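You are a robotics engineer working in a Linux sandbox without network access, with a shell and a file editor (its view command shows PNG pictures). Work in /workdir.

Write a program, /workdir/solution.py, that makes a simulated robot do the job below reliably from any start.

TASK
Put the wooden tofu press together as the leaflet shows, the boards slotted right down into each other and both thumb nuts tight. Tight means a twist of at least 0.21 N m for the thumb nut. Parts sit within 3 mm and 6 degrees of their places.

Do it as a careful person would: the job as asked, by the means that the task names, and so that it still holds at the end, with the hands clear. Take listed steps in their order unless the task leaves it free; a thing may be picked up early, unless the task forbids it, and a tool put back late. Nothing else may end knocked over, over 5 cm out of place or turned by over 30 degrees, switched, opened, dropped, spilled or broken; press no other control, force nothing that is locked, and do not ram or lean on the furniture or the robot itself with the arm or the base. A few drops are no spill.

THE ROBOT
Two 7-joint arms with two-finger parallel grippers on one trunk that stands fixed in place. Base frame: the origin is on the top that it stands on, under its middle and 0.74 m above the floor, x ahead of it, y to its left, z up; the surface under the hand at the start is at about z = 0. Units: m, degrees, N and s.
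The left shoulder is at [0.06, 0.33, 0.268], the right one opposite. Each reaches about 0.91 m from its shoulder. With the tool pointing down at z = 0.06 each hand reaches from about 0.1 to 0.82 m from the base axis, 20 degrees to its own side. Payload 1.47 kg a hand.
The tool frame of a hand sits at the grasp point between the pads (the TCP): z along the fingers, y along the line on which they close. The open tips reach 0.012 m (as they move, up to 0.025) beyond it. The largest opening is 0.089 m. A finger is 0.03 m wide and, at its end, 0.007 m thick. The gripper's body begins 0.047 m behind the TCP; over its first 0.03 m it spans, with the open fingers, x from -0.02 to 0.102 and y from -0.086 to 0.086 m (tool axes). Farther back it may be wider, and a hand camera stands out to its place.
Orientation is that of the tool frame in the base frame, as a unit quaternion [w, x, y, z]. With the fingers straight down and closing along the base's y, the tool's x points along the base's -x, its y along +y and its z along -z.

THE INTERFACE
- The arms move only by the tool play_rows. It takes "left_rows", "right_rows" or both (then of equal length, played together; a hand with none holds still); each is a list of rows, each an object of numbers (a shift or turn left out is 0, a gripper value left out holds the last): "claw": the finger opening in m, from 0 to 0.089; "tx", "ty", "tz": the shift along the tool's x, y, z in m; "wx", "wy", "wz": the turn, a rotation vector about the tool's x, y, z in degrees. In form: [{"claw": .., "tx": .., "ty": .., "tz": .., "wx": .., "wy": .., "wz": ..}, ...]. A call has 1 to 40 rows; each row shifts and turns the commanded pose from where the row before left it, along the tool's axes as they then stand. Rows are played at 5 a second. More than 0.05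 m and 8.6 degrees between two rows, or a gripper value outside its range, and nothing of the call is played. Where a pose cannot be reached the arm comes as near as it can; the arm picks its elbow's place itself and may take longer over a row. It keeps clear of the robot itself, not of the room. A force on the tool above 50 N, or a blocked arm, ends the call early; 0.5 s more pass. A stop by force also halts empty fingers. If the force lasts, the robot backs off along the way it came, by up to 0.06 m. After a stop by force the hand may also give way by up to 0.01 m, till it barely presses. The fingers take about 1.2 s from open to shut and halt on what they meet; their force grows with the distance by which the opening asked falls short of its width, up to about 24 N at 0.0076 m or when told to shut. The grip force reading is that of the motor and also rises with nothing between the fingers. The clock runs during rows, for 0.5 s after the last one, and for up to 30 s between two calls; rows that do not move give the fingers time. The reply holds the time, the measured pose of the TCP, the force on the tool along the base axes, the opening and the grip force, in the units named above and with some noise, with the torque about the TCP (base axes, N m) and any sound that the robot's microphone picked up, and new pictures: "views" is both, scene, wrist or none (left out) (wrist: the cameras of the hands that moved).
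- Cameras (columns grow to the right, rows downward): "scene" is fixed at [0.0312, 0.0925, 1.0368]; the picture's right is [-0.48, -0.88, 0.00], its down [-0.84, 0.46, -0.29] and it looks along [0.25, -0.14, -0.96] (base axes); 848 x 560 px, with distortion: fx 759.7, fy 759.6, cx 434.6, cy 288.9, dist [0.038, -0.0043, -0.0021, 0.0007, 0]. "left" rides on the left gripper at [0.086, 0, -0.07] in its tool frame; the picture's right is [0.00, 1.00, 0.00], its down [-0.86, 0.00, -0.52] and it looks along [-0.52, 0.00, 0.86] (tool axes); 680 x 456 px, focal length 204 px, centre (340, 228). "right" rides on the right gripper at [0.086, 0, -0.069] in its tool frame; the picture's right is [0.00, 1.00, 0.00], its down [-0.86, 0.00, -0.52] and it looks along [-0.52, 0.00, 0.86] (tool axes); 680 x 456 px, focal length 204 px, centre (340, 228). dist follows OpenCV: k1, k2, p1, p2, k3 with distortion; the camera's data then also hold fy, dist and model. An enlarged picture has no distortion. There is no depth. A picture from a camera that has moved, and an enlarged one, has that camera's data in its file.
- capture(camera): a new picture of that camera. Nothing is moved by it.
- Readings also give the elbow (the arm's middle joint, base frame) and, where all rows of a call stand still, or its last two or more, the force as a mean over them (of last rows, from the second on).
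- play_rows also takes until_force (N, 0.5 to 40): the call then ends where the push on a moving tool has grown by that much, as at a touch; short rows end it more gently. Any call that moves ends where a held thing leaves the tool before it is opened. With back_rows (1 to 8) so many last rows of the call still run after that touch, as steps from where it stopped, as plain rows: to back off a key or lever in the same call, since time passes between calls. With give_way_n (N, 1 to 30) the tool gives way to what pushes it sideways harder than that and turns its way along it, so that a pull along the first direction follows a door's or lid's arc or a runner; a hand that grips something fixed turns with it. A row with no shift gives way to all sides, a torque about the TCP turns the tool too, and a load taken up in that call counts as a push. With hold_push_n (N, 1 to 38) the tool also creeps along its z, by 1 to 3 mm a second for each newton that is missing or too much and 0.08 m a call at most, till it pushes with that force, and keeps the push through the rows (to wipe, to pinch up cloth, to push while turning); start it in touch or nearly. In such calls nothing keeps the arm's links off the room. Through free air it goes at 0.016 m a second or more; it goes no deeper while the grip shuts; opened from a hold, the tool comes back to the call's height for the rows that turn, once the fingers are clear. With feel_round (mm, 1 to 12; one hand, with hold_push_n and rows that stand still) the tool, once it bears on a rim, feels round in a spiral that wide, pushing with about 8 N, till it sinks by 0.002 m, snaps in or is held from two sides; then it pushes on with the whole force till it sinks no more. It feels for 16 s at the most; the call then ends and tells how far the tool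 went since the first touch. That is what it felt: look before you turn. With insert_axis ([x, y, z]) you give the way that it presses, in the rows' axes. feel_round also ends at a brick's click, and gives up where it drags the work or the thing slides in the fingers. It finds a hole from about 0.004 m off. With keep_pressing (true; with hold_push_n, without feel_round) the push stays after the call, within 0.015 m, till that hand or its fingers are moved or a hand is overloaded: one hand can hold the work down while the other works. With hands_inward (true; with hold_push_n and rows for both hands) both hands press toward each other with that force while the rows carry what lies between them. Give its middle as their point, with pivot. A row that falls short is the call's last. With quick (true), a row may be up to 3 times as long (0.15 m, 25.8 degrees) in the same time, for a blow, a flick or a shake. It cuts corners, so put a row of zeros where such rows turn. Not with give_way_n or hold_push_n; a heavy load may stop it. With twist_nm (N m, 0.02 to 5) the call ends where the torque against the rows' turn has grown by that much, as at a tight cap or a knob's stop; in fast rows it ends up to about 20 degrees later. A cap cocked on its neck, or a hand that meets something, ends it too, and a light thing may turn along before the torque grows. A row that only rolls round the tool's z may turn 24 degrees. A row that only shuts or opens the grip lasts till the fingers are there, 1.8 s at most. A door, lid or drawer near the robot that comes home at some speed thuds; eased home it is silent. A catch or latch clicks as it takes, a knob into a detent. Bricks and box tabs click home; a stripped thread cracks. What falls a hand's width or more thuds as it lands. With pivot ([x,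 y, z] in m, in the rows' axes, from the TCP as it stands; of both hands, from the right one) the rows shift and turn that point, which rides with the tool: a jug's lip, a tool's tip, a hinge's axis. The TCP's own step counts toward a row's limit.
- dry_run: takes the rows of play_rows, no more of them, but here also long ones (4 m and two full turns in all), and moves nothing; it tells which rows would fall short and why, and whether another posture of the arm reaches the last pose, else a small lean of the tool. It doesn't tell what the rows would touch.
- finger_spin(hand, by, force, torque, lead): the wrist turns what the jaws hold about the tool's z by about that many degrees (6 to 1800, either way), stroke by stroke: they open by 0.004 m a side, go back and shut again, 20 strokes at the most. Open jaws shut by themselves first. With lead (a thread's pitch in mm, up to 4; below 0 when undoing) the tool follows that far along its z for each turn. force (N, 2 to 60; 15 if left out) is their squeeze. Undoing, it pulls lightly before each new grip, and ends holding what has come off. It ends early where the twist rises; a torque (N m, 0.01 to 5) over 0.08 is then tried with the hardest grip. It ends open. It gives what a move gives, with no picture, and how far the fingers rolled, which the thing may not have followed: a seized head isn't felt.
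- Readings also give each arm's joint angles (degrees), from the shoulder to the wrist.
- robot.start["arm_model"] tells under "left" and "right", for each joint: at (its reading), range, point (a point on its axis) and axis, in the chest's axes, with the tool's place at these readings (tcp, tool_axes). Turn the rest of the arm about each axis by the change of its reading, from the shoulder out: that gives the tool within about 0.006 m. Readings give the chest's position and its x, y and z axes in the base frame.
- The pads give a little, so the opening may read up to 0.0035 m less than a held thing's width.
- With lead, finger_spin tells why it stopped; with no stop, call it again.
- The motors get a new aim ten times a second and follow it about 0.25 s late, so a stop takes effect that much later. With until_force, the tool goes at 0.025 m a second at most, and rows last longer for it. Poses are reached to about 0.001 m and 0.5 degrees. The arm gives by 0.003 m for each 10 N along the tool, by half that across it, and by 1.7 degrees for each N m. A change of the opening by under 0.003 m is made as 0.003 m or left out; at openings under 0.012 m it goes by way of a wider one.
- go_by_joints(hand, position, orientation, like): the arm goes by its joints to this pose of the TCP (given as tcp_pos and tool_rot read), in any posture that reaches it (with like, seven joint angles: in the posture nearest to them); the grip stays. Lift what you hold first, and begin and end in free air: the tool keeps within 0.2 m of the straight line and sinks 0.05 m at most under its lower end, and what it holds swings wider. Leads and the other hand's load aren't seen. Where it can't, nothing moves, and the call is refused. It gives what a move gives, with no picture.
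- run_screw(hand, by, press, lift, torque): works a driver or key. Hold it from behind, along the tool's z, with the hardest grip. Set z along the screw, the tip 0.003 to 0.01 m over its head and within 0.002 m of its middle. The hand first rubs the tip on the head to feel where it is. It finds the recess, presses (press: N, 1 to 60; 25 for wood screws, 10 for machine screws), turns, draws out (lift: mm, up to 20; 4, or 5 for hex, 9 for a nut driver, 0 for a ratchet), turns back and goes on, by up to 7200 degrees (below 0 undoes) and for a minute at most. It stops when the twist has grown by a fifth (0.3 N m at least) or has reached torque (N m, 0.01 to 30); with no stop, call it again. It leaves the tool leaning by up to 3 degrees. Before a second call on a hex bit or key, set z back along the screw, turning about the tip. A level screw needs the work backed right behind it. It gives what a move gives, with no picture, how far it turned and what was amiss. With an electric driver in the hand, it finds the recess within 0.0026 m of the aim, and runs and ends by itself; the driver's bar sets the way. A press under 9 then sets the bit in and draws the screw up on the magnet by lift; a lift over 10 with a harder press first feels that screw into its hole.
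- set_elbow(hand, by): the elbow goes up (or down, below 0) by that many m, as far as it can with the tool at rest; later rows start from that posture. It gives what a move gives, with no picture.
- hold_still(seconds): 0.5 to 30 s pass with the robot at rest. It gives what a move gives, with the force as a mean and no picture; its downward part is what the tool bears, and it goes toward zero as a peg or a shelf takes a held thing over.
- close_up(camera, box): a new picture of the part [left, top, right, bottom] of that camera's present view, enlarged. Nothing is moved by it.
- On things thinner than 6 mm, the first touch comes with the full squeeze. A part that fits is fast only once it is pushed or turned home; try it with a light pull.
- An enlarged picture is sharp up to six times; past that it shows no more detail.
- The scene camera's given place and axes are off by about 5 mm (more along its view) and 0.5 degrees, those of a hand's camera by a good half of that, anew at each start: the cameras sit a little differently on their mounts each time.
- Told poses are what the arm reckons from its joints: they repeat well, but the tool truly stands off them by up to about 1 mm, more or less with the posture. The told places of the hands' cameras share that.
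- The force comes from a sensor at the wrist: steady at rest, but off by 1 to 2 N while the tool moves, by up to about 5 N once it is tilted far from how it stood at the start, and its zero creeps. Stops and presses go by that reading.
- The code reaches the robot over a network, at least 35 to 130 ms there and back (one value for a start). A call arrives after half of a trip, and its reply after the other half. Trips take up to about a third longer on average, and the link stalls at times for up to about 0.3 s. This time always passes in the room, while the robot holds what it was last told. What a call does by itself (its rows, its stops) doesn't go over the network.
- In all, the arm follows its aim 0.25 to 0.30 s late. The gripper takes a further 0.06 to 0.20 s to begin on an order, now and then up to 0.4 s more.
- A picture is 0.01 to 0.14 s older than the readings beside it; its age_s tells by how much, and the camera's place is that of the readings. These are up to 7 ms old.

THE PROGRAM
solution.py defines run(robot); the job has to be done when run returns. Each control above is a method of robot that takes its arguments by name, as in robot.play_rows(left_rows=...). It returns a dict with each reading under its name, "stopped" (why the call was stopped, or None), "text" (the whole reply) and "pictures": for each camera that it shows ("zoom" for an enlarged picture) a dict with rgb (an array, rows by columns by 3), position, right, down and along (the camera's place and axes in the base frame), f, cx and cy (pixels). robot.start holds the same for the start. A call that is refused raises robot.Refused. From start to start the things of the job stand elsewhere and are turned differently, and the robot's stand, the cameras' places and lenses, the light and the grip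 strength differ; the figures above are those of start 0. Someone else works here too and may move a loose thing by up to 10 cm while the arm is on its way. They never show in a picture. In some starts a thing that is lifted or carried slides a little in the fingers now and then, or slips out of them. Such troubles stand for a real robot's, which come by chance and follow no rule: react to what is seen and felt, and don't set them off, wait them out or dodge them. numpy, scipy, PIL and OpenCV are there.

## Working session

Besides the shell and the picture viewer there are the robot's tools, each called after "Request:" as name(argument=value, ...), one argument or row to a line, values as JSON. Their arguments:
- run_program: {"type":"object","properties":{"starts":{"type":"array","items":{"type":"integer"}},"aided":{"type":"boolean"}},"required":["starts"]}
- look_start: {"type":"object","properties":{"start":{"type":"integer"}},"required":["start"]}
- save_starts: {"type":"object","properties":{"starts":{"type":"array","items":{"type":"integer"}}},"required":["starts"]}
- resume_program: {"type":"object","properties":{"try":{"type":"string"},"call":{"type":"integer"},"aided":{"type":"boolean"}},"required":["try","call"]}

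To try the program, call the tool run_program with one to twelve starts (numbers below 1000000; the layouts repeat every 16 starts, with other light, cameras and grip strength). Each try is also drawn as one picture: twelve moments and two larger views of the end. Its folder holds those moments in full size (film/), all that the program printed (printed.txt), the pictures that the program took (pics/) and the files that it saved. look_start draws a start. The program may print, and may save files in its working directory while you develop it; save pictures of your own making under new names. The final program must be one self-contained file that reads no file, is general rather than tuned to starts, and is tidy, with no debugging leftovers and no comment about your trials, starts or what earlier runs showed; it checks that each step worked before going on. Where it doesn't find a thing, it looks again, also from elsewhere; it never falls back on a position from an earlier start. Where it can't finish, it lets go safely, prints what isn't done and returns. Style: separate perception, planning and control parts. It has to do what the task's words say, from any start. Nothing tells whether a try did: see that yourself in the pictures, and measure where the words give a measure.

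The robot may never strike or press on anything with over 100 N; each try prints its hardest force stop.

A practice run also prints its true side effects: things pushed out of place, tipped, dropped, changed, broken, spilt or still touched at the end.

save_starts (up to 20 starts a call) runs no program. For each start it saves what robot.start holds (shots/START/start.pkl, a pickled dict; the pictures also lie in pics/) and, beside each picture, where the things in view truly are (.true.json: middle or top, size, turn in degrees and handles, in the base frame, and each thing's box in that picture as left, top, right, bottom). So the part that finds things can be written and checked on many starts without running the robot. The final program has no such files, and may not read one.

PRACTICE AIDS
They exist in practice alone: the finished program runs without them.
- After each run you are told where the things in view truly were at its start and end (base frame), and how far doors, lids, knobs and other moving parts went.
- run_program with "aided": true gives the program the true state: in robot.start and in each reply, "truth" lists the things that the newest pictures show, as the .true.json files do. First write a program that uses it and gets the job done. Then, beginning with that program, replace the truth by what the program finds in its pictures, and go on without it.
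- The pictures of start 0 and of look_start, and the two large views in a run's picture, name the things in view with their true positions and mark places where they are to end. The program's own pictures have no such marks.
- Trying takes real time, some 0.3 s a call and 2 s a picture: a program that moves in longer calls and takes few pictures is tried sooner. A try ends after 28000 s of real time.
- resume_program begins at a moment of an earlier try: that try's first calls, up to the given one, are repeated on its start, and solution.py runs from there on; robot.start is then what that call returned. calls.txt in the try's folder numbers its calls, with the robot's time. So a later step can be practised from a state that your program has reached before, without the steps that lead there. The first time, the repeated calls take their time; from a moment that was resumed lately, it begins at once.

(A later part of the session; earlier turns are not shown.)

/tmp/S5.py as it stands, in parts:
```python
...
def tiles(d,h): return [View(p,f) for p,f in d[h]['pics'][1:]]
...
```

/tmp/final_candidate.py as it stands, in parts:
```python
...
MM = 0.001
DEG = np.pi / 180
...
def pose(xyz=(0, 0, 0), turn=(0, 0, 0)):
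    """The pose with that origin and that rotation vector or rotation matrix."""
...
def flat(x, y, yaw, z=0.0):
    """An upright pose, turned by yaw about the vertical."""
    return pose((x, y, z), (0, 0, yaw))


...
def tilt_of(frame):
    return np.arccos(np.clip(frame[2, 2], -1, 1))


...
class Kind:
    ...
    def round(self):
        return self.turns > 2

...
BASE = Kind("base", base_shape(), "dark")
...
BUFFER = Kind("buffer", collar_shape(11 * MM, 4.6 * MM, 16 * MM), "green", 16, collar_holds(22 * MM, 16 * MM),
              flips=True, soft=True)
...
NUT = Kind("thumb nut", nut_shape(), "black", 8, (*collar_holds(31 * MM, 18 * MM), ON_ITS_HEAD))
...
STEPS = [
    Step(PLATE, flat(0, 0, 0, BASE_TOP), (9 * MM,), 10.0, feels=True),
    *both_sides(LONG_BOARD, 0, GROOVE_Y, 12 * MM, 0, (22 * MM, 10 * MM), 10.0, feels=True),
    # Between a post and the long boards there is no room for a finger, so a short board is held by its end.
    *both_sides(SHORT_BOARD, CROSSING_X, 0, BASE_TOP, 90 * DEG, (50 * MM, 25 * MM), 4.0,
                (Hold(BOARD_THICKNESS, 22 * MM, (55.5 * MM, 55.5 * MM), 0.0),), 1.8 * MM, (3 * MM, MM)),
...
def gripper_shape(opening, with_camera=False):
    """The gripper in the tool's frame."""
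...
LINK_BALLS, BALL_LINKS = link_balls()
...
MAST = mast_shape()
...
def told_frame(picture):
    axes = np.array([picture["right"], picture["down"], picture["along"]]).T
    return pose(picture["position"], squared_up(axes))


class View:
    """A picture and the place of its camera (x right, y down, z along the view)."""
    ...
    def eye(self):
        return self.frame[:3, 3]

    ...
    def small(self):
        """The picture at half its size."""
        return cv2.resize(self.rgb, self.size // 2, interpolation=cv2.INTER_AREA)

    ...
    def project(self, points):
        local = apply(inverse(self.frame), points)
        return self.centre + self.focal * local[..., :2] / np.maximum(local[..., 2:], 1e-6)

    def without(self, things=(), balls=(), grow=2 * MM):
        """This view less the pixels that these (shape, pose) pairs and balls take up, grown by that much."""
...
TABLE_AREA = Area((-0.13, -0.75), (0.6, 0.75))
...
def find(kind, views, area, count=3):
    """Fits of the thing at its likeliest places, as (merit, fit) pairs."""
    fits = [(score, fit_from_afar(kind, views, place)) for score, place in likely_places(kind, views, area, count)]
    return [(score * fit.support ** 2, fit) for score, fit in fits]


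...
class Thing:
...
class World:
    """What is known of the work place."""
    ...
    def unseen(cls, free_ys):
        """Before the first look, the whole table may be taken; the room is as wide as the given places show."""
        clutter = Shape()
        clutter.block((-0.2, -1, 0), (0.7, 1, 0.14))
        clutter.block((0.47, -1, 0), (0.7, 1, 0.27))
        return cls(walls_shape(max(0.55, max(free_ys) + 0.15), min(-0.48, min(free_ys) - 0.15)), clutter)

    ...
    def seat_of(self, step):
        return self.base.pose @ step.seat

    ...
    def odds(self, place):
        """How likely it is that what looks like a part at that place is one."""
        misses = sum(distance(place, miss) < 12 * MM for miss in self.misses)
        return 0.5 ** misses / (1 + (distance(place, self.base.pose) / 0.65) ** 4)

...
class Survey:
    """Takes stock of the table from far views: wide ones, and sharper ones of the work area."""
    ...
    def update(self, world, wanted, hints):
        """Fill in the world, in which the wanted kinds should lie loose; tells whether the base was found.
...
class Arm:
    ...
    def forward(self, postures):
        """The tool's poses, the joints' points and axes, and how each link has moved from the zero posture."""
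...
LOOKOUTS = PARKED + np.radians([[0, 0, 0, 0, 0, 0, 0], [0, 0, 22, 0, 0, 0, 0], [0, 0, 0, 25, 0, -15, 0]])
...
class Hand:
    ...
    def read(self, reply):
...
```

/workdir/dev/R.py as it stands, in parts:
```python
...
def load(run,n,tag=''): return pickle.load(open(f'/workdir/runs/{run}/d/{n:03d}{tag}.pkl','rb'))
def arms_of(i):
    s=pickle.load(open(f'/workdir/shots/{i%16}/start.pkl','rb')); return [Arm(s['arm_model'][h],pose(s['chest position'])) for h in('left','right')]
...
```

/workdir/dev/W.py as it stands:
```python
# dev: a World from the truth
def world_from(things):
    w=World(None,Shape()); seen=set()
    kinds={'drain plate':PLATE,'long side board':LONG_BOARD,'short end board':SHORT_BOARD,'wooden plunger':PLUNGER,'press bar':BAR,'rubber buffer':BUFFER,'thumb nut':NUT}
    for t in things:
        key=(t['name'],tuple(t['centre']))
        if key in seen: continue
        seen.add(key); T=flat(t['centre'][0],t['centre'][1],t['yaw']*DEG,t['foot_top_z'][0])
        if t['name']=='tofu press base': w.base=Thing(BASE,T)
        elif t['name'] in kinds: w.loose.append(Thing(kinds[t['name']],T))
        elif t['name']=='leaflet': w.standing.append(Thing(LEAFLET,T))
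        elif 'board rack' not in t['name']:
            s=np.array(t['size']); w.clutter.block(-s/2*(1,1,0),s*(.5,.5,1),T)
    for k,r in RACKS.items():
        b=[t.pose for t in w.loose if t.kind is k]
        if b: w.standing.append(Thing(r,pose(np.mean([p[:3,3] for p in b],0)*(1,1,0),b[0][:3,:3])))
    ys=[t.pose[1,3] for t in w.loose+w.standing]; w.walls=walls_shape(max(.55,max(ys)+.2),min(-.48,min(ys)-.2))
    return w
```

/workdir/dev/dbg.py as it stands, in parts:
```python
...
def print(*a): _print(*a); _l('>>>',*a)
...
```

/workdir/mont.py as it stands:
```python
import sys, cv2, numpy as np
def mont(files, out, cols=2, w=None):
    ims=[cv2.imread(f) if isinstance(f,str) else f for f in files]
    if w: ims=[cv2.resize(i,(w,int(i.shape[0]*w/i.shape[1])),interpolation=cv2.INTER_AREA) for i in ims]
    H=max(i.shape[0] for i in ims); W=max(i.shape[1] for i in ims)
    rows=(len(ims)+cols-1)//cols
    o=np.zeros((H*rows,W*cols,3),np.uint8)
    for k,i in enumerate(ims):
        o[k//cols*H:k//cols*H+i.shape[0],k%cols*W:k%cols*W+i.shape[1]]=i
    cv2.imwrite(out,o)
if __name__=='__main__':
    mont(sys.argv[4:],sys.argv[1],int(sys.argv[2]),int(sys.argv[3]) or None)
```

View /workdir/pics/a.png

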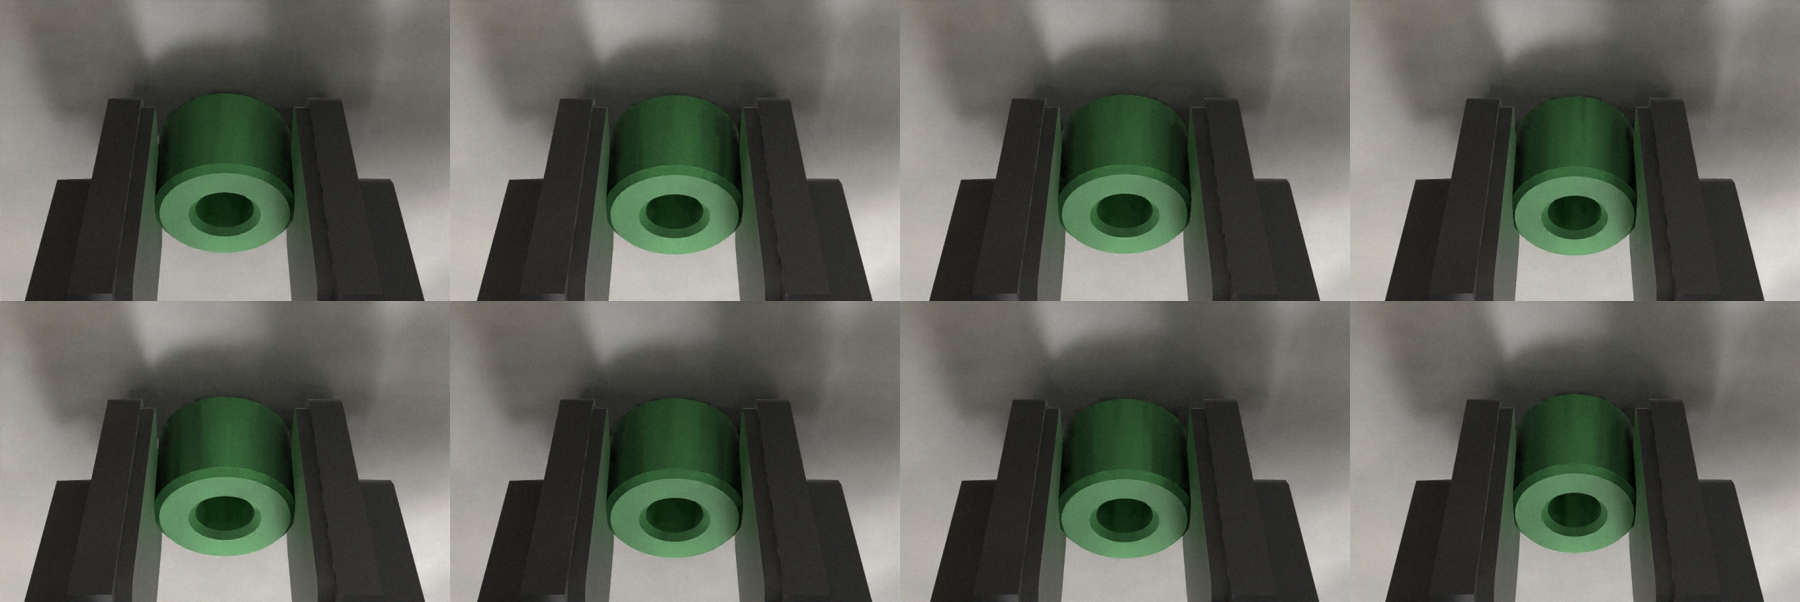

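```bash
cd /workdir; P=runs/055_start1012/pics; python3 - <<'EOF'
import cv2,numpy as np
P='runs/055_start1012/pics/'
def mos(n):
    t=[cv2.imread(P+'%03d_zoom.png'%(n+i)) for i in range(1,7)]
    return cv2.resize(np.vstack([np.hstack(t[:3]),np.hstack(t[3:])]),(1020,456),interpolation=cv2.INTER_AREA)
rows=[np.hstack([cv2.imread(P+n),mos(int(n[:3]))]) for n in ('458_left.png','484_left.png','587_left.png')]
cv2.imwrite('pics/a.png',np.vstack(rows))
EOF
cat dev/R.py; grep -n "LOOKOUTS\|PARKED" src/*
```

```text
exec(open('/workdir/dev/S.py').read())
KINDS={'tofu press base':BASE,'drain plate':PLATE,'long side board':LONG_BOARD,'short end board':SHORT_BOARD,'wooden plunger':PLUNGER,'press bar':BAR,'rubber buffer':BUFFER,'thumb nut':NUT,'leaflet':LEAFLET,'lr':RACKS[LONG_BOARD],'sr':RACKS[SHORT_BOARD]}
def unpack(p):
    v=View(dict(p,rgb=cv2.imdecode(p['png'],1)),p['frame']); v.covered=cv2.imdecode(p['covered'],0); return v
def shape_of(n): return MAST if n=='mast' else KINDS[n].shape if isinstance(n,str) else gripper_shape(n or 0.0)
def load(run,n,tag=''): return pickle.load(open(f'/workdir/runs/{run}/d/{n:03d}{tag}.pkl','rb'))
def arms_of(i):
    s=pickle.load(open(f'/workdir/shots/{i%16}/start.pkl','rb')); return [Arm(s['arm_model'][h],pose(s['chest position'])) for h in('left','right')]
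def survey_of(run,n):
    d=load(run,n,'_survey'); w=World.unseen([.3,-.3])
    if d['base']: w.base=Thing(BASE,d['base'][0][1])
    w.built=[Thing(KINDS[k],p) for k,p in d['built']]
    w.loose=[Thing(KINDS[k],p) for k,p in d.get('loose',[])]; w.standing=[Thing(KINDS[k],p) for k,p in d.get('standing',[])]
    return d,w,Survey([unpack(p) for p in d['wide']],sharp_of(d)),[KINDS[k] for k in d['wanted']]
def sighting(run,n):
    d=load(run,n); d['views']=[unpack(p) for p in d['views']]; d['bl']=[(shape_of(s),p) for s,p in d['bl']]; d['kind']=KINDS[d['shape']]; return d
def err(d,place,name=None):
    name=name or d['shape']; c=apply(place,(0,0,np.ptp(KINDS[name].corners[:,2])/2))
    return min([(c-t['centre'])@place[:3,:3]/MM for t in d['truth'] if t['name']==name],key=np.linalg.norm).round(1)
def sharp_of(d):
    if len(d['sharp'])==2: return [unpack(p) for p in d['sharp']]
    out=[]
    for ps in (d['sharp'][:4],d['sharp'][4:]):
        ps=[dict(p,rgb=cv2.imdecode(p['png'],1),covered=cv2.imdecode(p['covered'],0)) for p in ps]
        v=View(stitch(ps),ps[0]['frame']); v.covered=stitch(ps,'covered')['covered']; out.append(v)
    return out
src/44_plan.py:10:PARKED = np.radians([80, -5, -80, 45, 0, 130, 0])    # upright, with the shoulder's bulge turned to the back
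src/44_plan.py:11:LOOKOUTS = PARKED + np.radians([[0, 0, 0, 0, 0, 0, 0], [0, 0, 22, 0, 0, 0, 0], [0, 0, 0, 25, 0, -15, 0]])
src/44_plan.py:200:    def posture_for(self, arm, way, room, opening, other_posture=PARKED):
src/44_plan.py:248:    def reach(self, arm, grasp, options, room, other_posture=PARKED):
src/44_plan.py:444:        detours = [PARKED, start, goal]
src/52_crew.py:39:    def park(self, hand, posture=PARKED):
src/52_crew.py:44:    def park_both(self, posture=PARKED):
src/60_job.py:70:                    self.crew.take_stock(LOOKOUTS[max(setbacks[step] - 1, 0) % len(LOOKOUTS)])
```

View /workdir/pics/a.png

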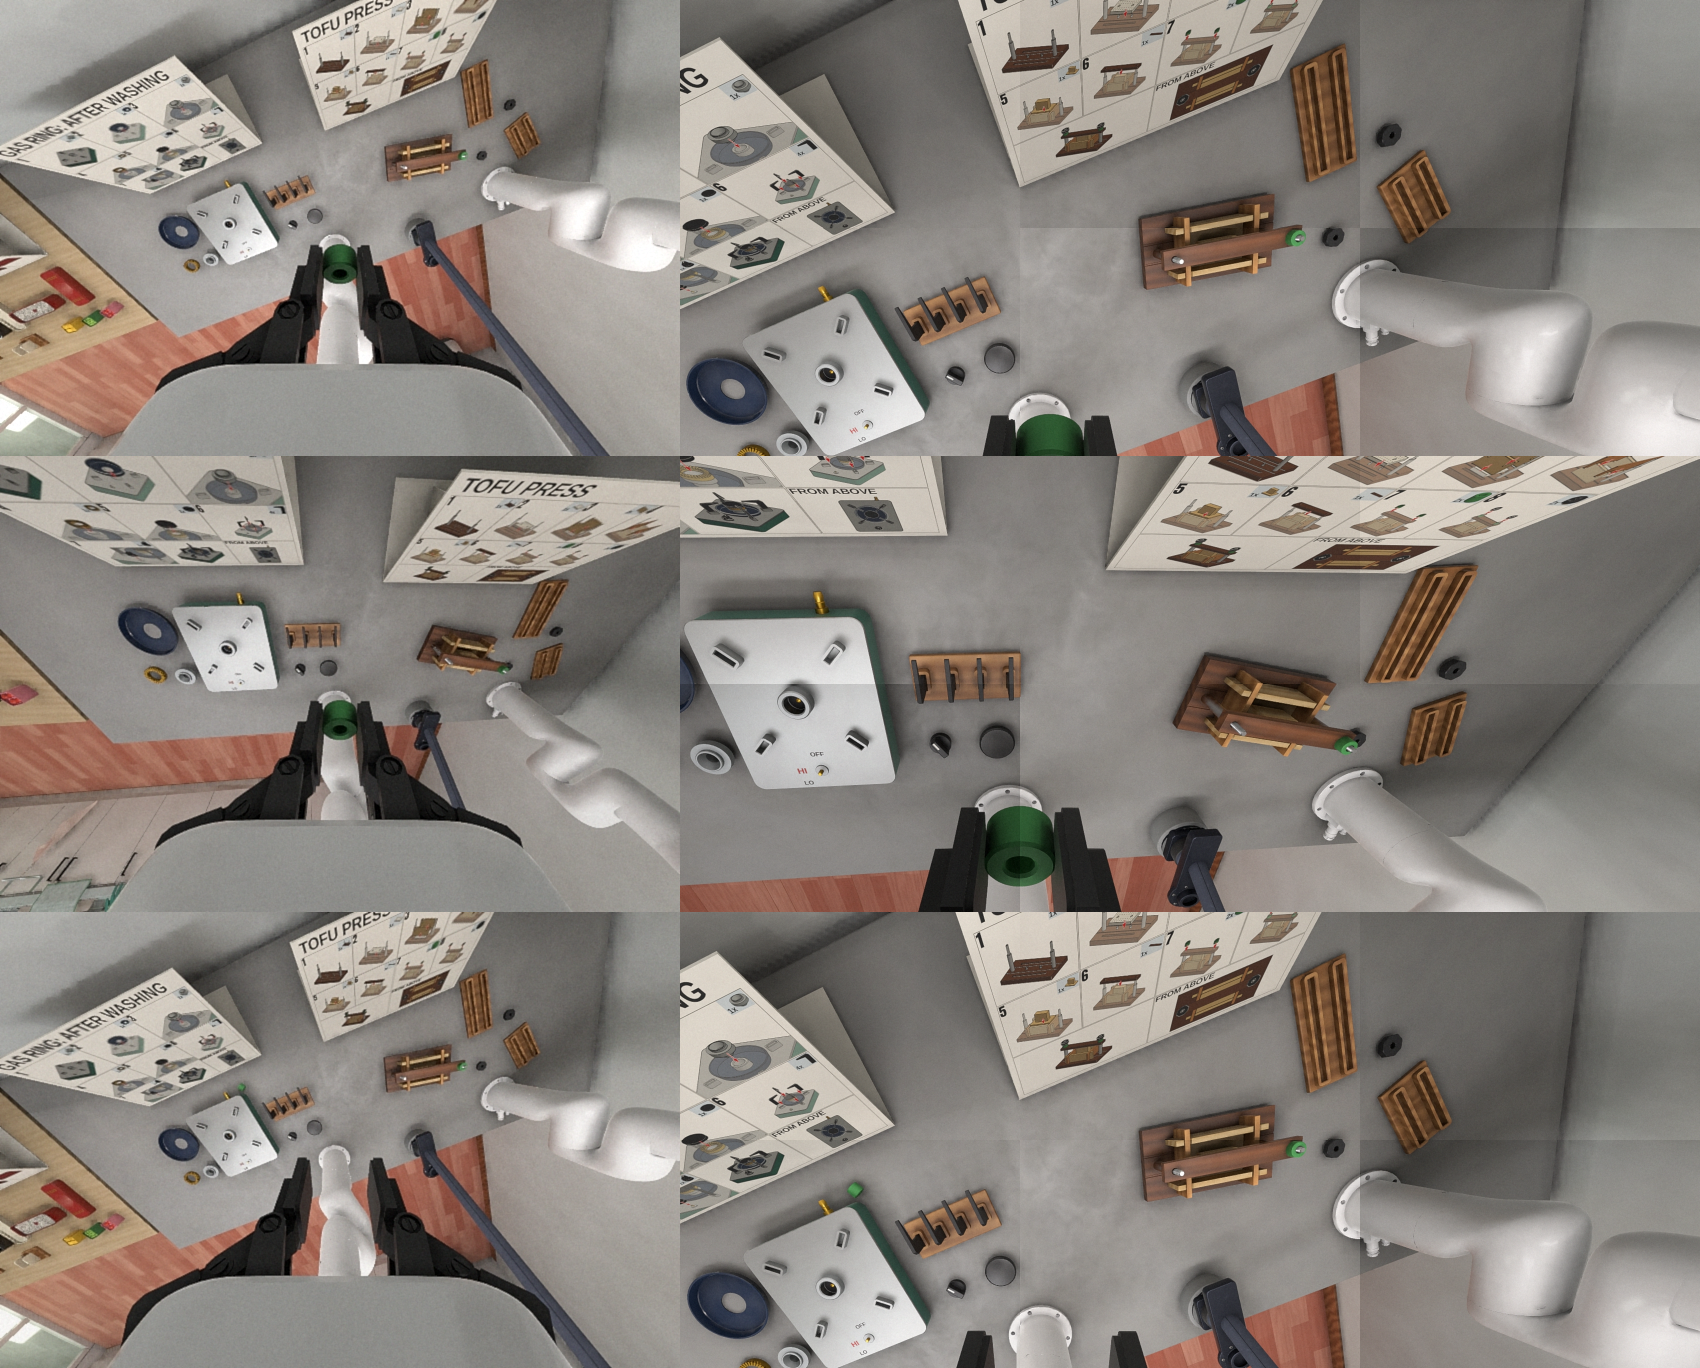

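```bash
cd /workdir; cat src/30_view* dev/S.py; cat dev/eval_drops.py; head -c 1500 dev/gen_drops.py; ls dev
```

```text
# =============================================================================
# Perception
# =============================================================================


def told_frame(picture):
    axes = np.array([picture["right"], picture["down"], picture["along"]]).T
    return pose(picture["position"], squared_up(axes))


class View:
    """A picture and the place of its camera (x right, y down, z along the view)."""

    def __init__(self, picture, frame):
        self.frame = frame
        self.focal = float(picture["f"])
        self.centre = np.array([picture["cx"], picture["cy"]]) - 0.5
        self.rgb = cv2.GaussianBlur(np.asarray(picture["rgb"], np.float32), (0, 0), 0.7)
        self.size = np.array(self.rgb.shape[1::-1])
        self.covered = np.zeros(self.rgb.shape[:2], np.uint8)
        self.colours = {}    # see colours_of

    @property
    def eye(self):
        return self.frame[:3, 3]

    def small(self):
        """The picture at half its size."""
        return cv2.resize(self.rgb, self.size // 2, interpolation=cv2.INTER_AREA)

    @property
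    def logs(self):
        """The logarithms of the three colours."""
        return np.log(self.small + 10).transpose(2, 0, 1)

    def project(self, points):
        local = apply(inverse(self.frame), points)
        return self.centre + self.focal * local[..., :2] / np.maximum(local[..., 2:], 1e-6)

    def without(self, things=(), balls=(), grow=2 * MM):
        """This view less the pixels that these (shape, pose) pairs and balls take up, grown by that much."""
        view = copy.copy(self)
        view.covered = self.covered.copy()
        hulls = [(apply(place, corners)[:, None] + grow * SPHERE).reshape(-1, 3)
                 for shape, place in things for corners in shape.corners]
        for points in hulls + [centre + (radius + grow) * SPHERE for *centre, radius in balls]:
            points = points[apply(inverse(self.frame), points)[:, 2] > 5 * MM]
            if len(points) > 2:
                pixels = np.clip(np.rint(self.project(points)), -20000, 20000).astype(np.int32)
                cv2.fillConvexPoly(view.covered, cv2.convexHull(pixels), 1)
        return view

    def shows(self, pixels, border=3):
        inside = ((pixels >= border) & (pixels <= self.size - 1 - border)).all(-1)
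        columns, rows = np.moveaxis(np.rint(np.where(inside[..., None], pixels, 0)).astype(int), -1, 0)
        return inside & (self.covered[rows, columns] == 0)

    def sample(self, image, pixels):
        """What an image of this view, of any size, holds at these pixels."""
        pixels = np.float32((pixels + 0.5) * (image.shape[1] / self.size[0]) - 0.5)
        return cv2.remap(image, pixels[..., 0], pixels[..., 1], cv2.INTER_LINEAR, borderMode=cv2.BORDER_REPLICATE)

    def contrast_across(self, pixels, normals, reach):
        """Colour steps, relative to the brightness, at whole pixels along each normal."""
        steps = np.arange(-reach - 1, reach + 2)
        lines = pixels[:, None] + steps[:, None] * normals[:, None]
        aside = normals[:, None, ::-1] * (1, -1)
        colours = sum(self.sample(self.rgb, lines + k * aside) for k in (-1.5, 0, 1.5)) / 3
        rise = np.linalg.norm(colours[:, 2:] - colours[:, :-2], axis=2)
        return rise, rise / (colours[:, 1:-1].mean(2) + 40)
exec(open('/workdir/dev/L.py').read()); exec(open('/workdir/dev/W.py').read())
def survey_data(i):
    return pickle.load(open(glob.glob(f'/workdir/runs/02[12]_start{32+i}/survey.pkl')[0],'rb'))
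def tiles(d,h): return [View(p,f) for p,f in d[h]['pics'][1:]]
def full_truth(i):
    T=truth(i); d=survey_data(i)
    for t in d['truth']:
        if not any(t['name']==u['name'] and np.linalg.norm(np.subtract(t['centre'],u['centre']))<.004 for u in T): T.append(t)
    extra={5:('rubber buffer',[.087,.208,.008],27),9:('thumb nut',[.116,-.436,.009],103),14:('thumb nut',[.095,-.249,.009],70)}
    if i in extra:
        n,c,y=extra[i]
        if not any(np.linalg.norm(np.subtract(c,u['centre']))<.004 for u in T): T.append(dict(name=n,centre=c,yaw=y,foot_top_z=[0,0]))
    return T
def scan(i):
    d=survey_data(i); s=d['start']; chest=pose(s['chest position'])
    arms={h:Arm(s['arm_model'][h],chest) for h in('left','right')}
    balls=np.vstack([arms[h].balls(d[h]['posture'][None])[0][0][BALL_LINKS<=4] for h in arms])
    wide=[];til=[]
    for h in arms:
        vs=[v.without([(gripper_shape(round(d[h]['opening'],3)),d[h]['tool']),(MAST,np.eye(4))],balls) for v in (View(*d[h]['pics'][0]),View(stitch([p for p,f in d[h]['pics'][1:]]),d[h]['pics'][1][1]))]
        wide.append(vs[0]); til.append(vs[1])
    return wide,til
def stitch(ps,key='rgb'):
    return dict(ps[0],**{key:np.hstack([np.vstack([p[key] for p in ps[:2]]),np.vstack([p[key] for p in ps[2:]])])})
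exec(open('/workdir/dev/phys.py').read())
cases=pickle.load(open('/tmp/drops_%s.pkl'%sys.argv[1],'rb')); ids=eval(sys.argv[2])
for n in ids:
    if n>=len(cases): break
    c=cases[n]; w=restore(c['lay'],c); P=Planner(arms_of(c['lay']),w); C=Chooser(P); t0=time.time(); out=[]; kind=w.steps_left[0].kind; ok=True
    for it in range(12):
        if not w.steps_left or w.steps_left[0].kind is not kind: break
        st=w.steps_left[0]; tr=C.lodged(st) or C.for_step(st)
        if not tr:
            ok=False; break
        if tr.shift is not None:
            tool=tr.grasp.tool_at(tr.pick.part); P.tried.append(tool); mid=apply(tr.thing.pose,tr.thing.kind.middle); P.slid.append((mid,tr.shift)); before=tr.thing.pose; old=[(t,t.pose) for t in w.loose if t is not tr.thing]
            drag(w,tool,tr.shift); m=tr.thing.kind.middle
            out.append('slide %s->%s%s'%((tr.shift[:2]/MM).round(),((apply(tr.thing.pose,m)-apply(before,m))/MM).round(),' MOVED'*any(distance(t.pose,p)>.01 for t,p in old))); continue
        if tr.thing.kind is not kind:
            pl=next(filter(None,(P.placing(tr.arm,tr.grasp,Step(tr.thing.kind,None),p) for p in C.stopovers(tr.thing.kind))),None); out.append('clear '+tr.thing.kind.name+('' if pl else ' NOPLACE'))
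            if pl: tr.thing.pose=pl.part
            else: w.loose.remove(tr.thing)
            p=Phys(w); p.run(1.0); p.read(); continue
        out.append(('side' if tr.grasp.sideways else 'take')+' %.1f'%tr.cost); w.loose.remove(tr.thing); w.built.append(Thing(st.kind,st.seat))
        p=Phys(w); p.run(1.0); p.read()
    else: ok=False
    if not ok: pickle.dump(dict(save(w),lay=c['lay']),open('/tmp/fail_%s_%d.pkl'%(sys.argv[1],n),'wb'))
    print(n,c['lay'],kind.name,'OK' if ok else 'FAIL',' | '.join(out),'%.0fs'%(time.time()-t0),flush=True)
exec(open('/workdir/dev/phys.py').read())
rng=np.random.default_rng(int(sys.argv[1])); cases=[]; t0=time.time()
for n in range(int(sys.argv[2])):
    lay=n%16; k=int(rng.integers(0,11)) if len(sys.argv)<4 else int(rng.choice(eval(sys.argv[3])))
    w=world_from(full_truth(lay))
    for s in STEPS[:k]:
        o=w.loose_ones(s.kind)
        if o: w.loose.remove(o[rng.integers(len(o))])
        w.built.append(Thing(s.kind,s.seat))
    o=w.loose_ones(STEPS[k].kind)
    if not o: continue
    t=o[rng.integers(len(o))]; carry=rng.random()<.2
    T=raised(t.pose,rng.uniform(.05,.19)) if not carry else shifted(t.pose,rng.uniform(0,1)*(w.seat_of(STEPS[k])-t.pose)[:3,3]*(1,1,0)+(0,0,.2))@flat(0,0,rng.uniform(-1,1))
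    m=t.kind.middle; T=shifted(T,rng.normal(0,.005,3))@pose(m,rng.normal(0,(.04,.15,.03)))@pose(-m)
    drop(w,t,T,np.r_[rng.normal(0,.03,2),.05,rng.normal(0,(.6,1.2,.3))])
    cases.append(dict(save(w),lay=lay,i=w.loose.index(t),carry=carry))
pickle.dump(cases,open('/tmp/drops_%s.pkl'%sys.argv[1],'wb')); print(len(cases),time.time()-t0)
for c in cases[:48]:
    n,p=c['loose'][c['i']]; print(c['lay'],n[:9],int(c['carry']),(apply(p,KINDS[n].middle)/MM).round(),'tilt %.0f'%(tilt_of(p)/DEG),end=' | ')
L.py
R.py
S.py
W.py
build.py
c1.py
cal.pkl
cfg.py
collect6.py
dbg.py
drill.py
drop.py
e1.py
ed.py
eval_drops.py
gen_drops.py
half.py
hem_test.py
inject.py
k0.py
lib0.py
n.txt
nutfit.py
phys.py
plan_test.py
probe.py
rect.py
selfgap.py
selfgap2.py
show_fails.py
slides.py
stray_plan.py
stray_test.py
survey_test.py
t.py
t1.py
t10.py
t11.py
t12.py
t13.py
t14.py
t15.py
t2.py
t3.py
t4.py
t5.py
t6.py
t7.py
t8.py
t9.py
unused.py
x1.py
x2.py
x3.py
x_refuse.py
```

```bash
cd /workdir; cat src/32_fit* src/46_choose* src/42_room*
```

```text
@dataclass
class Fit:
    """A fitted pose and how well the pictures bear it out."""
    pose: np.ndarray
    support: float = 0.0     # the share of its edge samples that lie on edges
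    count: int = 0           # their number
    weakest: float = 0.0     # that share among the samples that tell the most about any one shift

    @property
    def quality(self):
        return (self.support + self.weakest) / 2

    @property
    def evidence(self):
        """The edge samples that were borne out, less those that were not."""
        return self.count * (2 - 1 / max(self.support, 0.01))


EDGE_CONTRAST = 0.045    # the least colour step that counts as an edge
EDGE_NOISE = 2.0         # pixels; generous, since the errors along one edge go together
SHAPE_ERROR = 0.3 * MM


def seen_edges(view, shape, place, blockers=()):
    """The shape's edge samples that the view should show: points, pixels and normals in the picture."""
    eye = apply(inverse(place), view.eye)
    points, tangents = shape.edges_from(eye)
    keep = ~shape.hides(eye, points, -0.7 * MM)
    points, tangents = apply(place, points[keep]), tangents[keep] @ place[:3, :3].T
    pixels = view.project(points)
    course = view.project(points + 0.1 * MM * tangents) - pixels
    keep = view.shows(pixels) & (np.linalg.norm(unit(points - view.eye) - tangents, axis=1) > 0.05)
    for other, other_place in blockers:
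        back = inverse(other_place)
        keep[keep] = ~other.hides(apply(back, view.eye), apply(back, points[keep]), 1.2 * MM)
    return points[keep], pixels[keep], unit(course[keep])[:, ::-1] * (1, -1)


def edge_slopes(view, points, normals, pivot):
    """How far each edge point moves along its normal, in pixels, as the shape moves about the pivot."""
    local = apply(inverse(view.frame), points)
    depth = local[:, 2:]
    slope = np.c_[normals, -(normals * local[:, :2]).sum(1, keepdims=True) / depth] * view.focal / depth
    slope = slope @ view.frame[:3, :3].T @ pivot[:3, :3]
    return np.c_[slope, np.cross(apply(inverse(pivot), points), slope)]


def nearest_edges(view, pixels, normals, width):
    """For each sample, the way along its normal to the likeliest edge and that edge's contrast."""
    reach = int(np.ceil(2.5 * width)) + 1
    rise, contrast = view.contrast_across(pixels, normals, reach)
    steps = np.arange(-reach + 1, reach)
    peak = (rise[:, 1:-1] >= rise[:, :-2]) & (rise[:, 1:-1] > rise[:, 2:])
    appeal = peak * np.sqrt(contrast[:, 1:-1]) * np.exp(-0.5 * (steps / width) ** 2)
    best, rows = appeal.argmax(1) + 1, np.arange(len(pixels))
    before, at, after = rise[rows, best - 1], rise[rows, best], rise[rows, best + 1]
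    fine = 0.5 * (before - after) / np.minimum(before - 2 * at + after, -1e-6)
    return best - reach + np.clip(fine, -0.5, 0.5), contrast[rows, best] * (appeal.max(1) > 0)


def search_edges(views, shape, guess, sigma, pivot, blockers):
    """The move about the pivot, within the given spreads, that lays the most edges on contrast."""
    reach, slopes, profiles = 60, [], []
    for view in views:
        points, pixels, normals = seen_edges(view, shape, guess, blockers)
        if len(points):
            pick = slice(None, None, 1 + len(points) // 300)
            slopes.append(edge_slopes(view, points[pick], normals[pick], pivot))
            contrast = view.contrast_across(pixels[pick], normals[pick], reach)[1]
            profiles.append(np.tanh(contrast / (4 * EDGE_CONTRAST)))
    if not slopes:
        return np.zeros(6)
    slopes, profiles = np.vstack(slopes) * sigma, np.vstack(profiles)
    profiles -= ndimage.uniform_filter1d(profiles, 15, axis=1, mode="nearest")
    scatter = np.sqrt((slopes ** 2).sum(1).mean())
    # The few samples that alone tell about some freedom get a louder voice.
    leverage = (slopes @ np.linalg.inv(slopes.T @ slopes + np.eye(6)) * slopes).sum(1)
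    votes = (leverage / leverage.sum() + 1 / len(slopes)) / 2
    random, rows = np.random.default_rng(0), np.arange(len(slopes))
    moves = np.zeros((1, 6))
    for shrink, count in ((1.3, 4000), (0.4, 2000), (0.15, 1500), (0.05, 1000)):
        tries = moves[np.arange(count) % len(moves)] + shrink * random.standard_normal((count, 6))
        tries = np.where(random.random((count, 6)) < 0.1, 1.3 * random.standard_normal((count, 6)), tries)
        tries = np.r_[moves, tries * (sigma > 0)]
        smooth = ndimage.gaussian_filter1d(profiles, np.clip(0.2 * shrink * scatter, 0.7, 3.0), axis=1)
        ways = np.clip(np.rint(tries @ slopes.T).astype(int), -reach, reach) + reach
        merit = smooth[rows, ways] @ votes - 0.002 * (tries ** 2).sum(1)
        moves = tries[np.argsort(-merit)[:count // 100]]
    return moves[0] * sigma


def fit_edges(views, shape, guess, sigma, pivot=None, blockers=(), search=True):
    """Refine a shape's pose on the edges of the views.

    sigma holds the guess's uncertainty as shifts along and turns about the pivot's axes; a zero
    keeps that freedom fixed. Blockers are (shape, pose) pairs that may stand in the way.
    """
    sigma = np.asarray(sigma, float)
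    pivot = guess if pivot is None else pivot
    hold = inverse(pivot) @ guess
    move = search_edges(views, shape, guess, sigma, pivot, blockers) if search else np.zeros(6)
    for width in (4.0, 3.0, 2.0, 2.0, 1.5, 1.5, 1.5):
        moved = pivot @ pose(move[:3], move[3:])
        slopes, ways, contrast = [], [], []
        for view in views:
            points, pixels, normals = seen_edges(view, shape, moved @ hold, blockers)
            if len(points):
                slopes.append(edge_slopes(view, points, normals, moved))
                way, strength = nearest_edges(view, pixels, normals, width)
                ways.append(way)
                contrast.append(strength)
        if sum(map(len, ways)) < 12:
            return Fit(guess)
        shifts = np.vstack(slopes)[:, :3]
        slopes, ways, contrast = np.vstack(slopes) * sigma, np.concatenate(ways), np.concatenate(contrast)
        variance = EDGE_NOISE ** 2 + ((SHAPE_ERROR * shifts) ** 2).sum(1)
        trust = np.clip(contrast / EDGE_CONTRAST - 0.5, 0, 2) / 2 / variance
        scaled, step = move / np.maximum(sigma, 1e-12), np.zeros(6)
        for _ in range(4):
            weights = trust / (1 + ((ways - slopes @ step) / (0.45 * width)) ** 2) ** 2
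            normal = slopes.T @ (weights[:, None] * slopes) + np.eye(6)
            step = np.linalg.solve(normal, slopes.T @ (weights * ways) - scaled)
        move = move + step * sigma
        borne = (np.abs(ways - slopes @ step) < 1.3) & (contrast > EDGE_CONTRAST)
    telling = (unit(shifts) @ circle(12)[:6].T) ** 2
    return Fit(pivot @ pose(move[:3], move[3:]) @ hold, borne.mean(), int(borne.sum()),
               (borne @ telling / np.maximum(telling.sum(0), 1e-12)).min())
class Chooser:
    """Decides which part is taken next, and how."""

    DETOUR = 2.0    # what it costs to set a part down and take it again

    def __init__(self, planner):
        self.planner, self.world = planner, planner.world
        self.considered = set()

    def ahead(self, step):
        """A planner for the time when that step's turn has come."""
        return Planner(self.planner.arms, self.world.up_to(step))

    def stopovers(self, kind):
        """The free places from which a part of that kind can be taken to its seat when its turn comes."""
        step = self.world.step_for(kind)
        later, target = self.ahead(step), self.world.seat_of(step)
        return (place for place in self.planner.free_places(kind, target)
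                if later.transfer(Thing(kind, place), step, target))

    def halfway_places(self, kind, lay):
        """The free places at which a part that lay toppled can lie on its side, so as to be set upright next."""
        if tilt_of(lay) > 45 * DEG and not kind.side_holds:
            lay = next(filter(on_its_side, kind.rests), lay)
            for place in self.planner.lying_places(kind, lay):
                upright = flat(*apply(place, kind.middle)[:2], yaw_of(place))
                if self.planner.transfer(Thing(kind, place), Step(kind, None), upright):
                    yield place

    def to_stopover(self, things):
        """The taking of one of the things to a stopover or, if it is toppled, to where it is easier to set upright."""
        kind = things[0].kind
        lays = [thing.pose for thing in things if tilt_of(thing.pose) > 45 * DEG]
        places = itertools.chain(self.stopovers(kind), *(self.halfway_places(kind, lay) for lay in lays),
                                 *(self.planner.lying_places(kind, lay) for lay in lays))
        transfers = (cheapest(self.planner.transfer(thing, Step(kind, None), place) for thing in things)
                     for place in places)
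        return next(filter(None, transfers), None)

    def making_way(self):
        """The taking of a part that can be gripped now, but hardly once the press has grown beside it."""
        for thing in self.world.loose:
            if thing not in self.considered and distance(thing.pose, self.world.base.pose) < 0.2:
                self.considered.add(thing)
                later, now = (len(list(itertools.islice(planner.picks(thing, thing.pose), 10)))
                              for planner in (self.ahead(self.world.step_for(thing.kind)), self.planner))
                if 2 * later < now:
                    return self.to_stopover([thing])
        return None

    def clearing(self, things):
        """The taking away of another part that lies close to one of the things."""
        room = Room([(thing.kind.shape, thing.pose) for thing in things])
        near = [other for other in self.world.loose if other not in things
                and room.gaps(apply(other.pose, other.kind.shape.skin(8 * MM))).min() < 15 * MM]
        return cheapest(self.to_stopover([other]) for other in near if any(self.planner.picks(other, other.pose)))

    def for_step(self, step):
        """The plainest way to get at a part for the step."""
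        planner, things = self.planner, self.world.loose_ones(step.kind)
        handy = [thing for thing in things if any(planner.picks(thing, thing.pose))]
        straight = cheapest(planner.transfer(thing, step, self.world.seat_of(step)) for thing in handy)
        awkward = straight.pick.cost - self.DETOUR if straight else np.inf
        stopover = handy and awkward > 0 and self.to_stopover(handy)
        return ((stopover if stopover and stopover.pick.cost < awkward else straight)
                or cheapest(map(planner.sideways_pick, things))
                or cheapest(planner.closer_look(thing) for thing in things if not thing.examined)
                or cheapest(planner.slide(thing, planner.slide_cost) for thing in things)
                or self.clearing(things)
                or cheapest(planner.slide(thing, planner.nudge_cost) for thing in things))

    def lodged(self, step):
        """How to get at a part that has fallen into the step's place, or has been left in it, if there is one."""
        target = self.world.seat_of(step)
        for thing in self.world.loose_ones(step.kind):
            x, y, z = (thing.pose - target)[:3, 3]
            entered = z < step.gates[-1] + (3 * MM if step.screwed else -2 * MM)
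            square = step.kind.round or abs(wrapped(yaw_of(thing.pose) - yaw_of(target), np.pi)) < 5 * DEG
            if entered and square and np.hypot(x, y) < 4 * MM and tilt_of(thing.pose) < 10 * DEG:
                rest = replace(self.world, loose=[other for other in self.world.loose if other is not thing])
                planner = Planner(self.planner.arms, rest)
                for grasp, arm in itertools.product(grasps(step.kind, step.holds), planner.arms):
                    reach = planner.placing(arm, grasp, step, target)
                    if reach:
                        return Transfer(reach.cost, arm, thing, grasp, replace(reach, part=raised(reach.part, z)))
        return None
def ball_gaps(first, second):
    """For each of a batch of sets of balls, the least gap to the balls of a second set."""
    a, b = first[..., :3], second[..., :3]
    squares = (a ** 2).sum(-1)[..., None] + (b ** 2).sum(-1)[..., None, :] - 2 * a @ b.mT
    return (np.sqrt(np.maximum(squares, 0)) - first[..., 3:] - second[..., None, :, 3]).min((-1, -2))


def as_balls(points):
    return np.concatenate([points, np.zeros_like(points[..., :1])], -1)


def hand_points(opening, spacing):
    return gripper_shape(round(opening, 3), True).skin(spacing)


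def shortfall(have, wanted):
    """A cost that rises from zero to one as a margin shrinks to nothing."""
    return np.clip(1 - have / wanted, 0, None) ** 2
```

```bash
cd /workdir; cat dev/L.py | head -30; cat > dev/far.py <<'EOF'
exec(open('/workdir/dev/R.py').read())
import json
def pic(run,name):
    P=f'/workdir/runs/{run}/pics/'; j=json.load(open(P+name+'.json')); j['rgb']=cv2.imread(P+name+'.png')[...,::-1]; return j
def scan_of(run,n,hand):
    w=pic(run,'%03d_%s'%(n,hand)); wide=View(w,told_frame(w)); half=wide.size//8; tiles=[]
    middle=np.clip(wide.project(np.array([0.295,-0.05,0])),half*(3,2),wide.size-half*(3,2))
    for k,(row,column) in enumerate(itertools.product((-1,1),(-2,0,2))):
        centre=middle.astype(int)+half*(column,row); (l,t),(r,b)=centre-half,centre+half; tile=pic(run,'%03d_zoom'%(n+1+k))
        tiles.append({**tile,'rgb':tile['rgb']*(wide.rgb[t:b,l:r].mean()/tile['rgb'].mean())})
    rgb=np.vstack([np.hstack([t['rgb'] for t in row]) for row in (tiles[:3],tiles[3:])])
    return wide,View({**tiles[0],'rgb':rgb},told_frame(w))
def survey_from(run,n,lay,look):
    arms=arms_of(lay); post=LOOKOUTS[look]
    balls=np.vstack([a.balls(post[None])[0][0,BALL_LINKS<=4] for a in arms]); scans=[]
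    for a,h,m in zip(arms,('left','right'),(n,n+7)):
        tool=a.forward(post[None])[0][0]
        scans.append([v.without([(gripper_shape(0.036),tool),(MAST,np.eye(4))],balls) for v in scan_of(run,m,h)])
    return Survey(*map(list,zip(*scans)))
if __name__=='__main__':
  for n,look in ((587,1),(561,0)):
    s=survey_from('055_start1012',n,12,look)
    w=World.unseen([.3,-.3]); w.guessed=False; w.base=Thing(BASE,flat(.268,-.062,78*DEG)); w.built=[Thing(st.kind,st.seat) for st in STEPS[:8]]
    t0=time.time(); s.update(w,[BUFFER,NUT,NUT],[flat(.129,-.031,0),w.seat_of(STEPS[8])])
    print(n,time.time()-t0,[(t.kind.name,(t.pose[:3,3]/MM).round(),round(tilt_of(t.pose)/DEG)) for t in [w.base]+w.loose+w.standing])
    for m,f in find(BUFFER,s.bare,TABLE_AREA,10): print('  ',(f.pose[:2,3]/MM).round(),'merit %.2f sup %.2f odds %.2f'%(m,f.support,w.odds(f.pose)))
    cv2.imwrite('/workdir/pics/g%d.png'%n,np.vstack([np.hstack([v.small[...,::-1],np.dstack([v.colours['green']*255]*3)]) for v in s.bare]))
EOF
python3 dev/far.py; python3 mont.py pics/a.png 1 1800 pics/g587.png
```

```text
import glob,sys,pickle,json,os,time
sys.path.insert(0,'/workdir')
from mont import mont
for _f in sorted(glob.glob('/workdir/src/*.py')): exec(compile(open(_f).read(),_f,'exec'))
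np.set_printoptions(precision=3,suppress=True,linewidth=200)
def draw(view,items,blockers=(),scale=1):
    im=cv2.resize(np.clip(view.rgb[...,::-1],0,255).astype(np.uint8),None,fx=scale,fy=scale,interpolation=cv2.INTER_CUBIC)
    for shape,place,*b in items:
        pts,pix,nrm=seen_edges(view,shape,place,b[0] if b else blockers)
        if not len(pts): continue
        way,c=nearest_edges(view,pix,nrm,1.5)
        for p,w,k in zip(pix,way,c):
            col=(0,255,0) if abs(w)<1.3 and k>EDGE_CONTRAST else (0,0,255)
            cv2.circle(im,tuple(np.round(((p+.5)*scale-.5)*16).astype(int)),int(16*1.0),col,-1,cv2.LINE_AA,4)
    return im
def mmdeg(v): return np.r_[v[:3]/MM,v[3:]/DEG]
def truth(i):
    d={}
    for c in ['scene','left','right']:
        for t in json.load(open(f'/workdir/shots/{i%16}/pics/000_{c}.true.json'))['things']: d[(t['name'],tuple(t['centre']))]=t
    return list(d.values())
def tpose(t): return flat(t['centre'][0],t['centre'][1],t['yaw']*DEG,t['foot_top_z'][0])
def shape_fit(make,p0,obs,sig,iters=6,width=(4,3,2,1.5,1.5,1.5)):
    """dev: fit shape parameters together with a free pose per (view,pose)."""
    p=np.array(p0,float); poses=[o[1].copy() for o in obs]; n=len(p)
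    for w in width:
        sh=make(p); H=np.eye(n)/(3*MM)**2; g=-(p-p0)/(3*MM)**2; keep=[]
        shs=[make(p+1e-6*e) for e in np.eye(n)]
        for k,o in enumerate(obs):
            v=o[0]; T=poses[k]; bl=o[2] if len(o)>2 else ()
587 32.159836769104004 [('base', array([267., -62.,  -0.]), 0), ('thumb nut', array([ 190., -276.,    0.]), 0), ('thumb nut', array([ 313., -379.,    0.]), 0), ('buffer', array([292.,  24.,  50.]), 99), ('leaflet', array([553., -17.,   0.]), 0), ('long rack', array([ 378., -285.,   -0.]), 0), ('short rack', array([ 197., -422.,    0.]), 0)]
   [443. 498.] merit 0.21 sup 0.55 odds 0.60
   [ 558. -208.] merit 0.04 sup 0.37 odds 0.94
   [570. -81.] merit 0.06 sup 0.44 odds 0.95
   [ 195. -272.] merit 0.05 sup 0.41 odds 0.99
   [ 322. -380.] merit 0.08 sup 0.50 odds 0.94
   [ 220. -202.] merit 0.04 sup 0.38 odds 1.00
   [ 201. -144.] merit 0.04 sup 0.39 odds 1.00
   [571. 681.] merit 0.05 sup 0.45 odds 0.30
   [549. 120.] merit 0.06 sup 0.51 odds 0.93
   [220. 421.] merit 0.06 sup 0.50 odds 0.76
561 31.71157932281494 [('base', array([266., -61.,  -0.]), 0), ('thumb nut', array([ 189., -275.,    0.]), 0), ('thumb nut', array([ 312., -377.,    0.]), 0), ('leaflet', array([552., -16.,   0.]), 0), ('long rack', array([ 377., -282.,    0.]), 0), ('short rack', array([ 196., -421.,   -0.]), 0)]
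   [ 44. 262.] merit 0.02 sup 0.21 odds 0.88
   [ 183. -267.] merit 0.03 sup 0.32 odds 0.99
   [ 318. -385.] merit 0.05 sup 0.41 odds 0.94
   [ 207. -108.] merit 0.07 sup 0.52 odds 1.00
   [ 215. -246.] merit 0.05 sup 0.44 odds 0.99
   [ -35. -330.] merit 0.05 sup 0.45 odds 0.87
   [313. 421.] merit 0.06 sup 0.53 odds 0.76
   [ 156. -459.] merit 0.11 sup 0.72 odds 0.86
   [273.   7.] merit 0.08 sup 0.62 odds 1.00
   [217. 426.] merit 0.05 sup 0.50 odds 0.76[ WARN:0@33.676] global loadsave.cpp:1063 imwrite_ Unsupported depth image for selected encoder is fallbacked to CV_8U.
```

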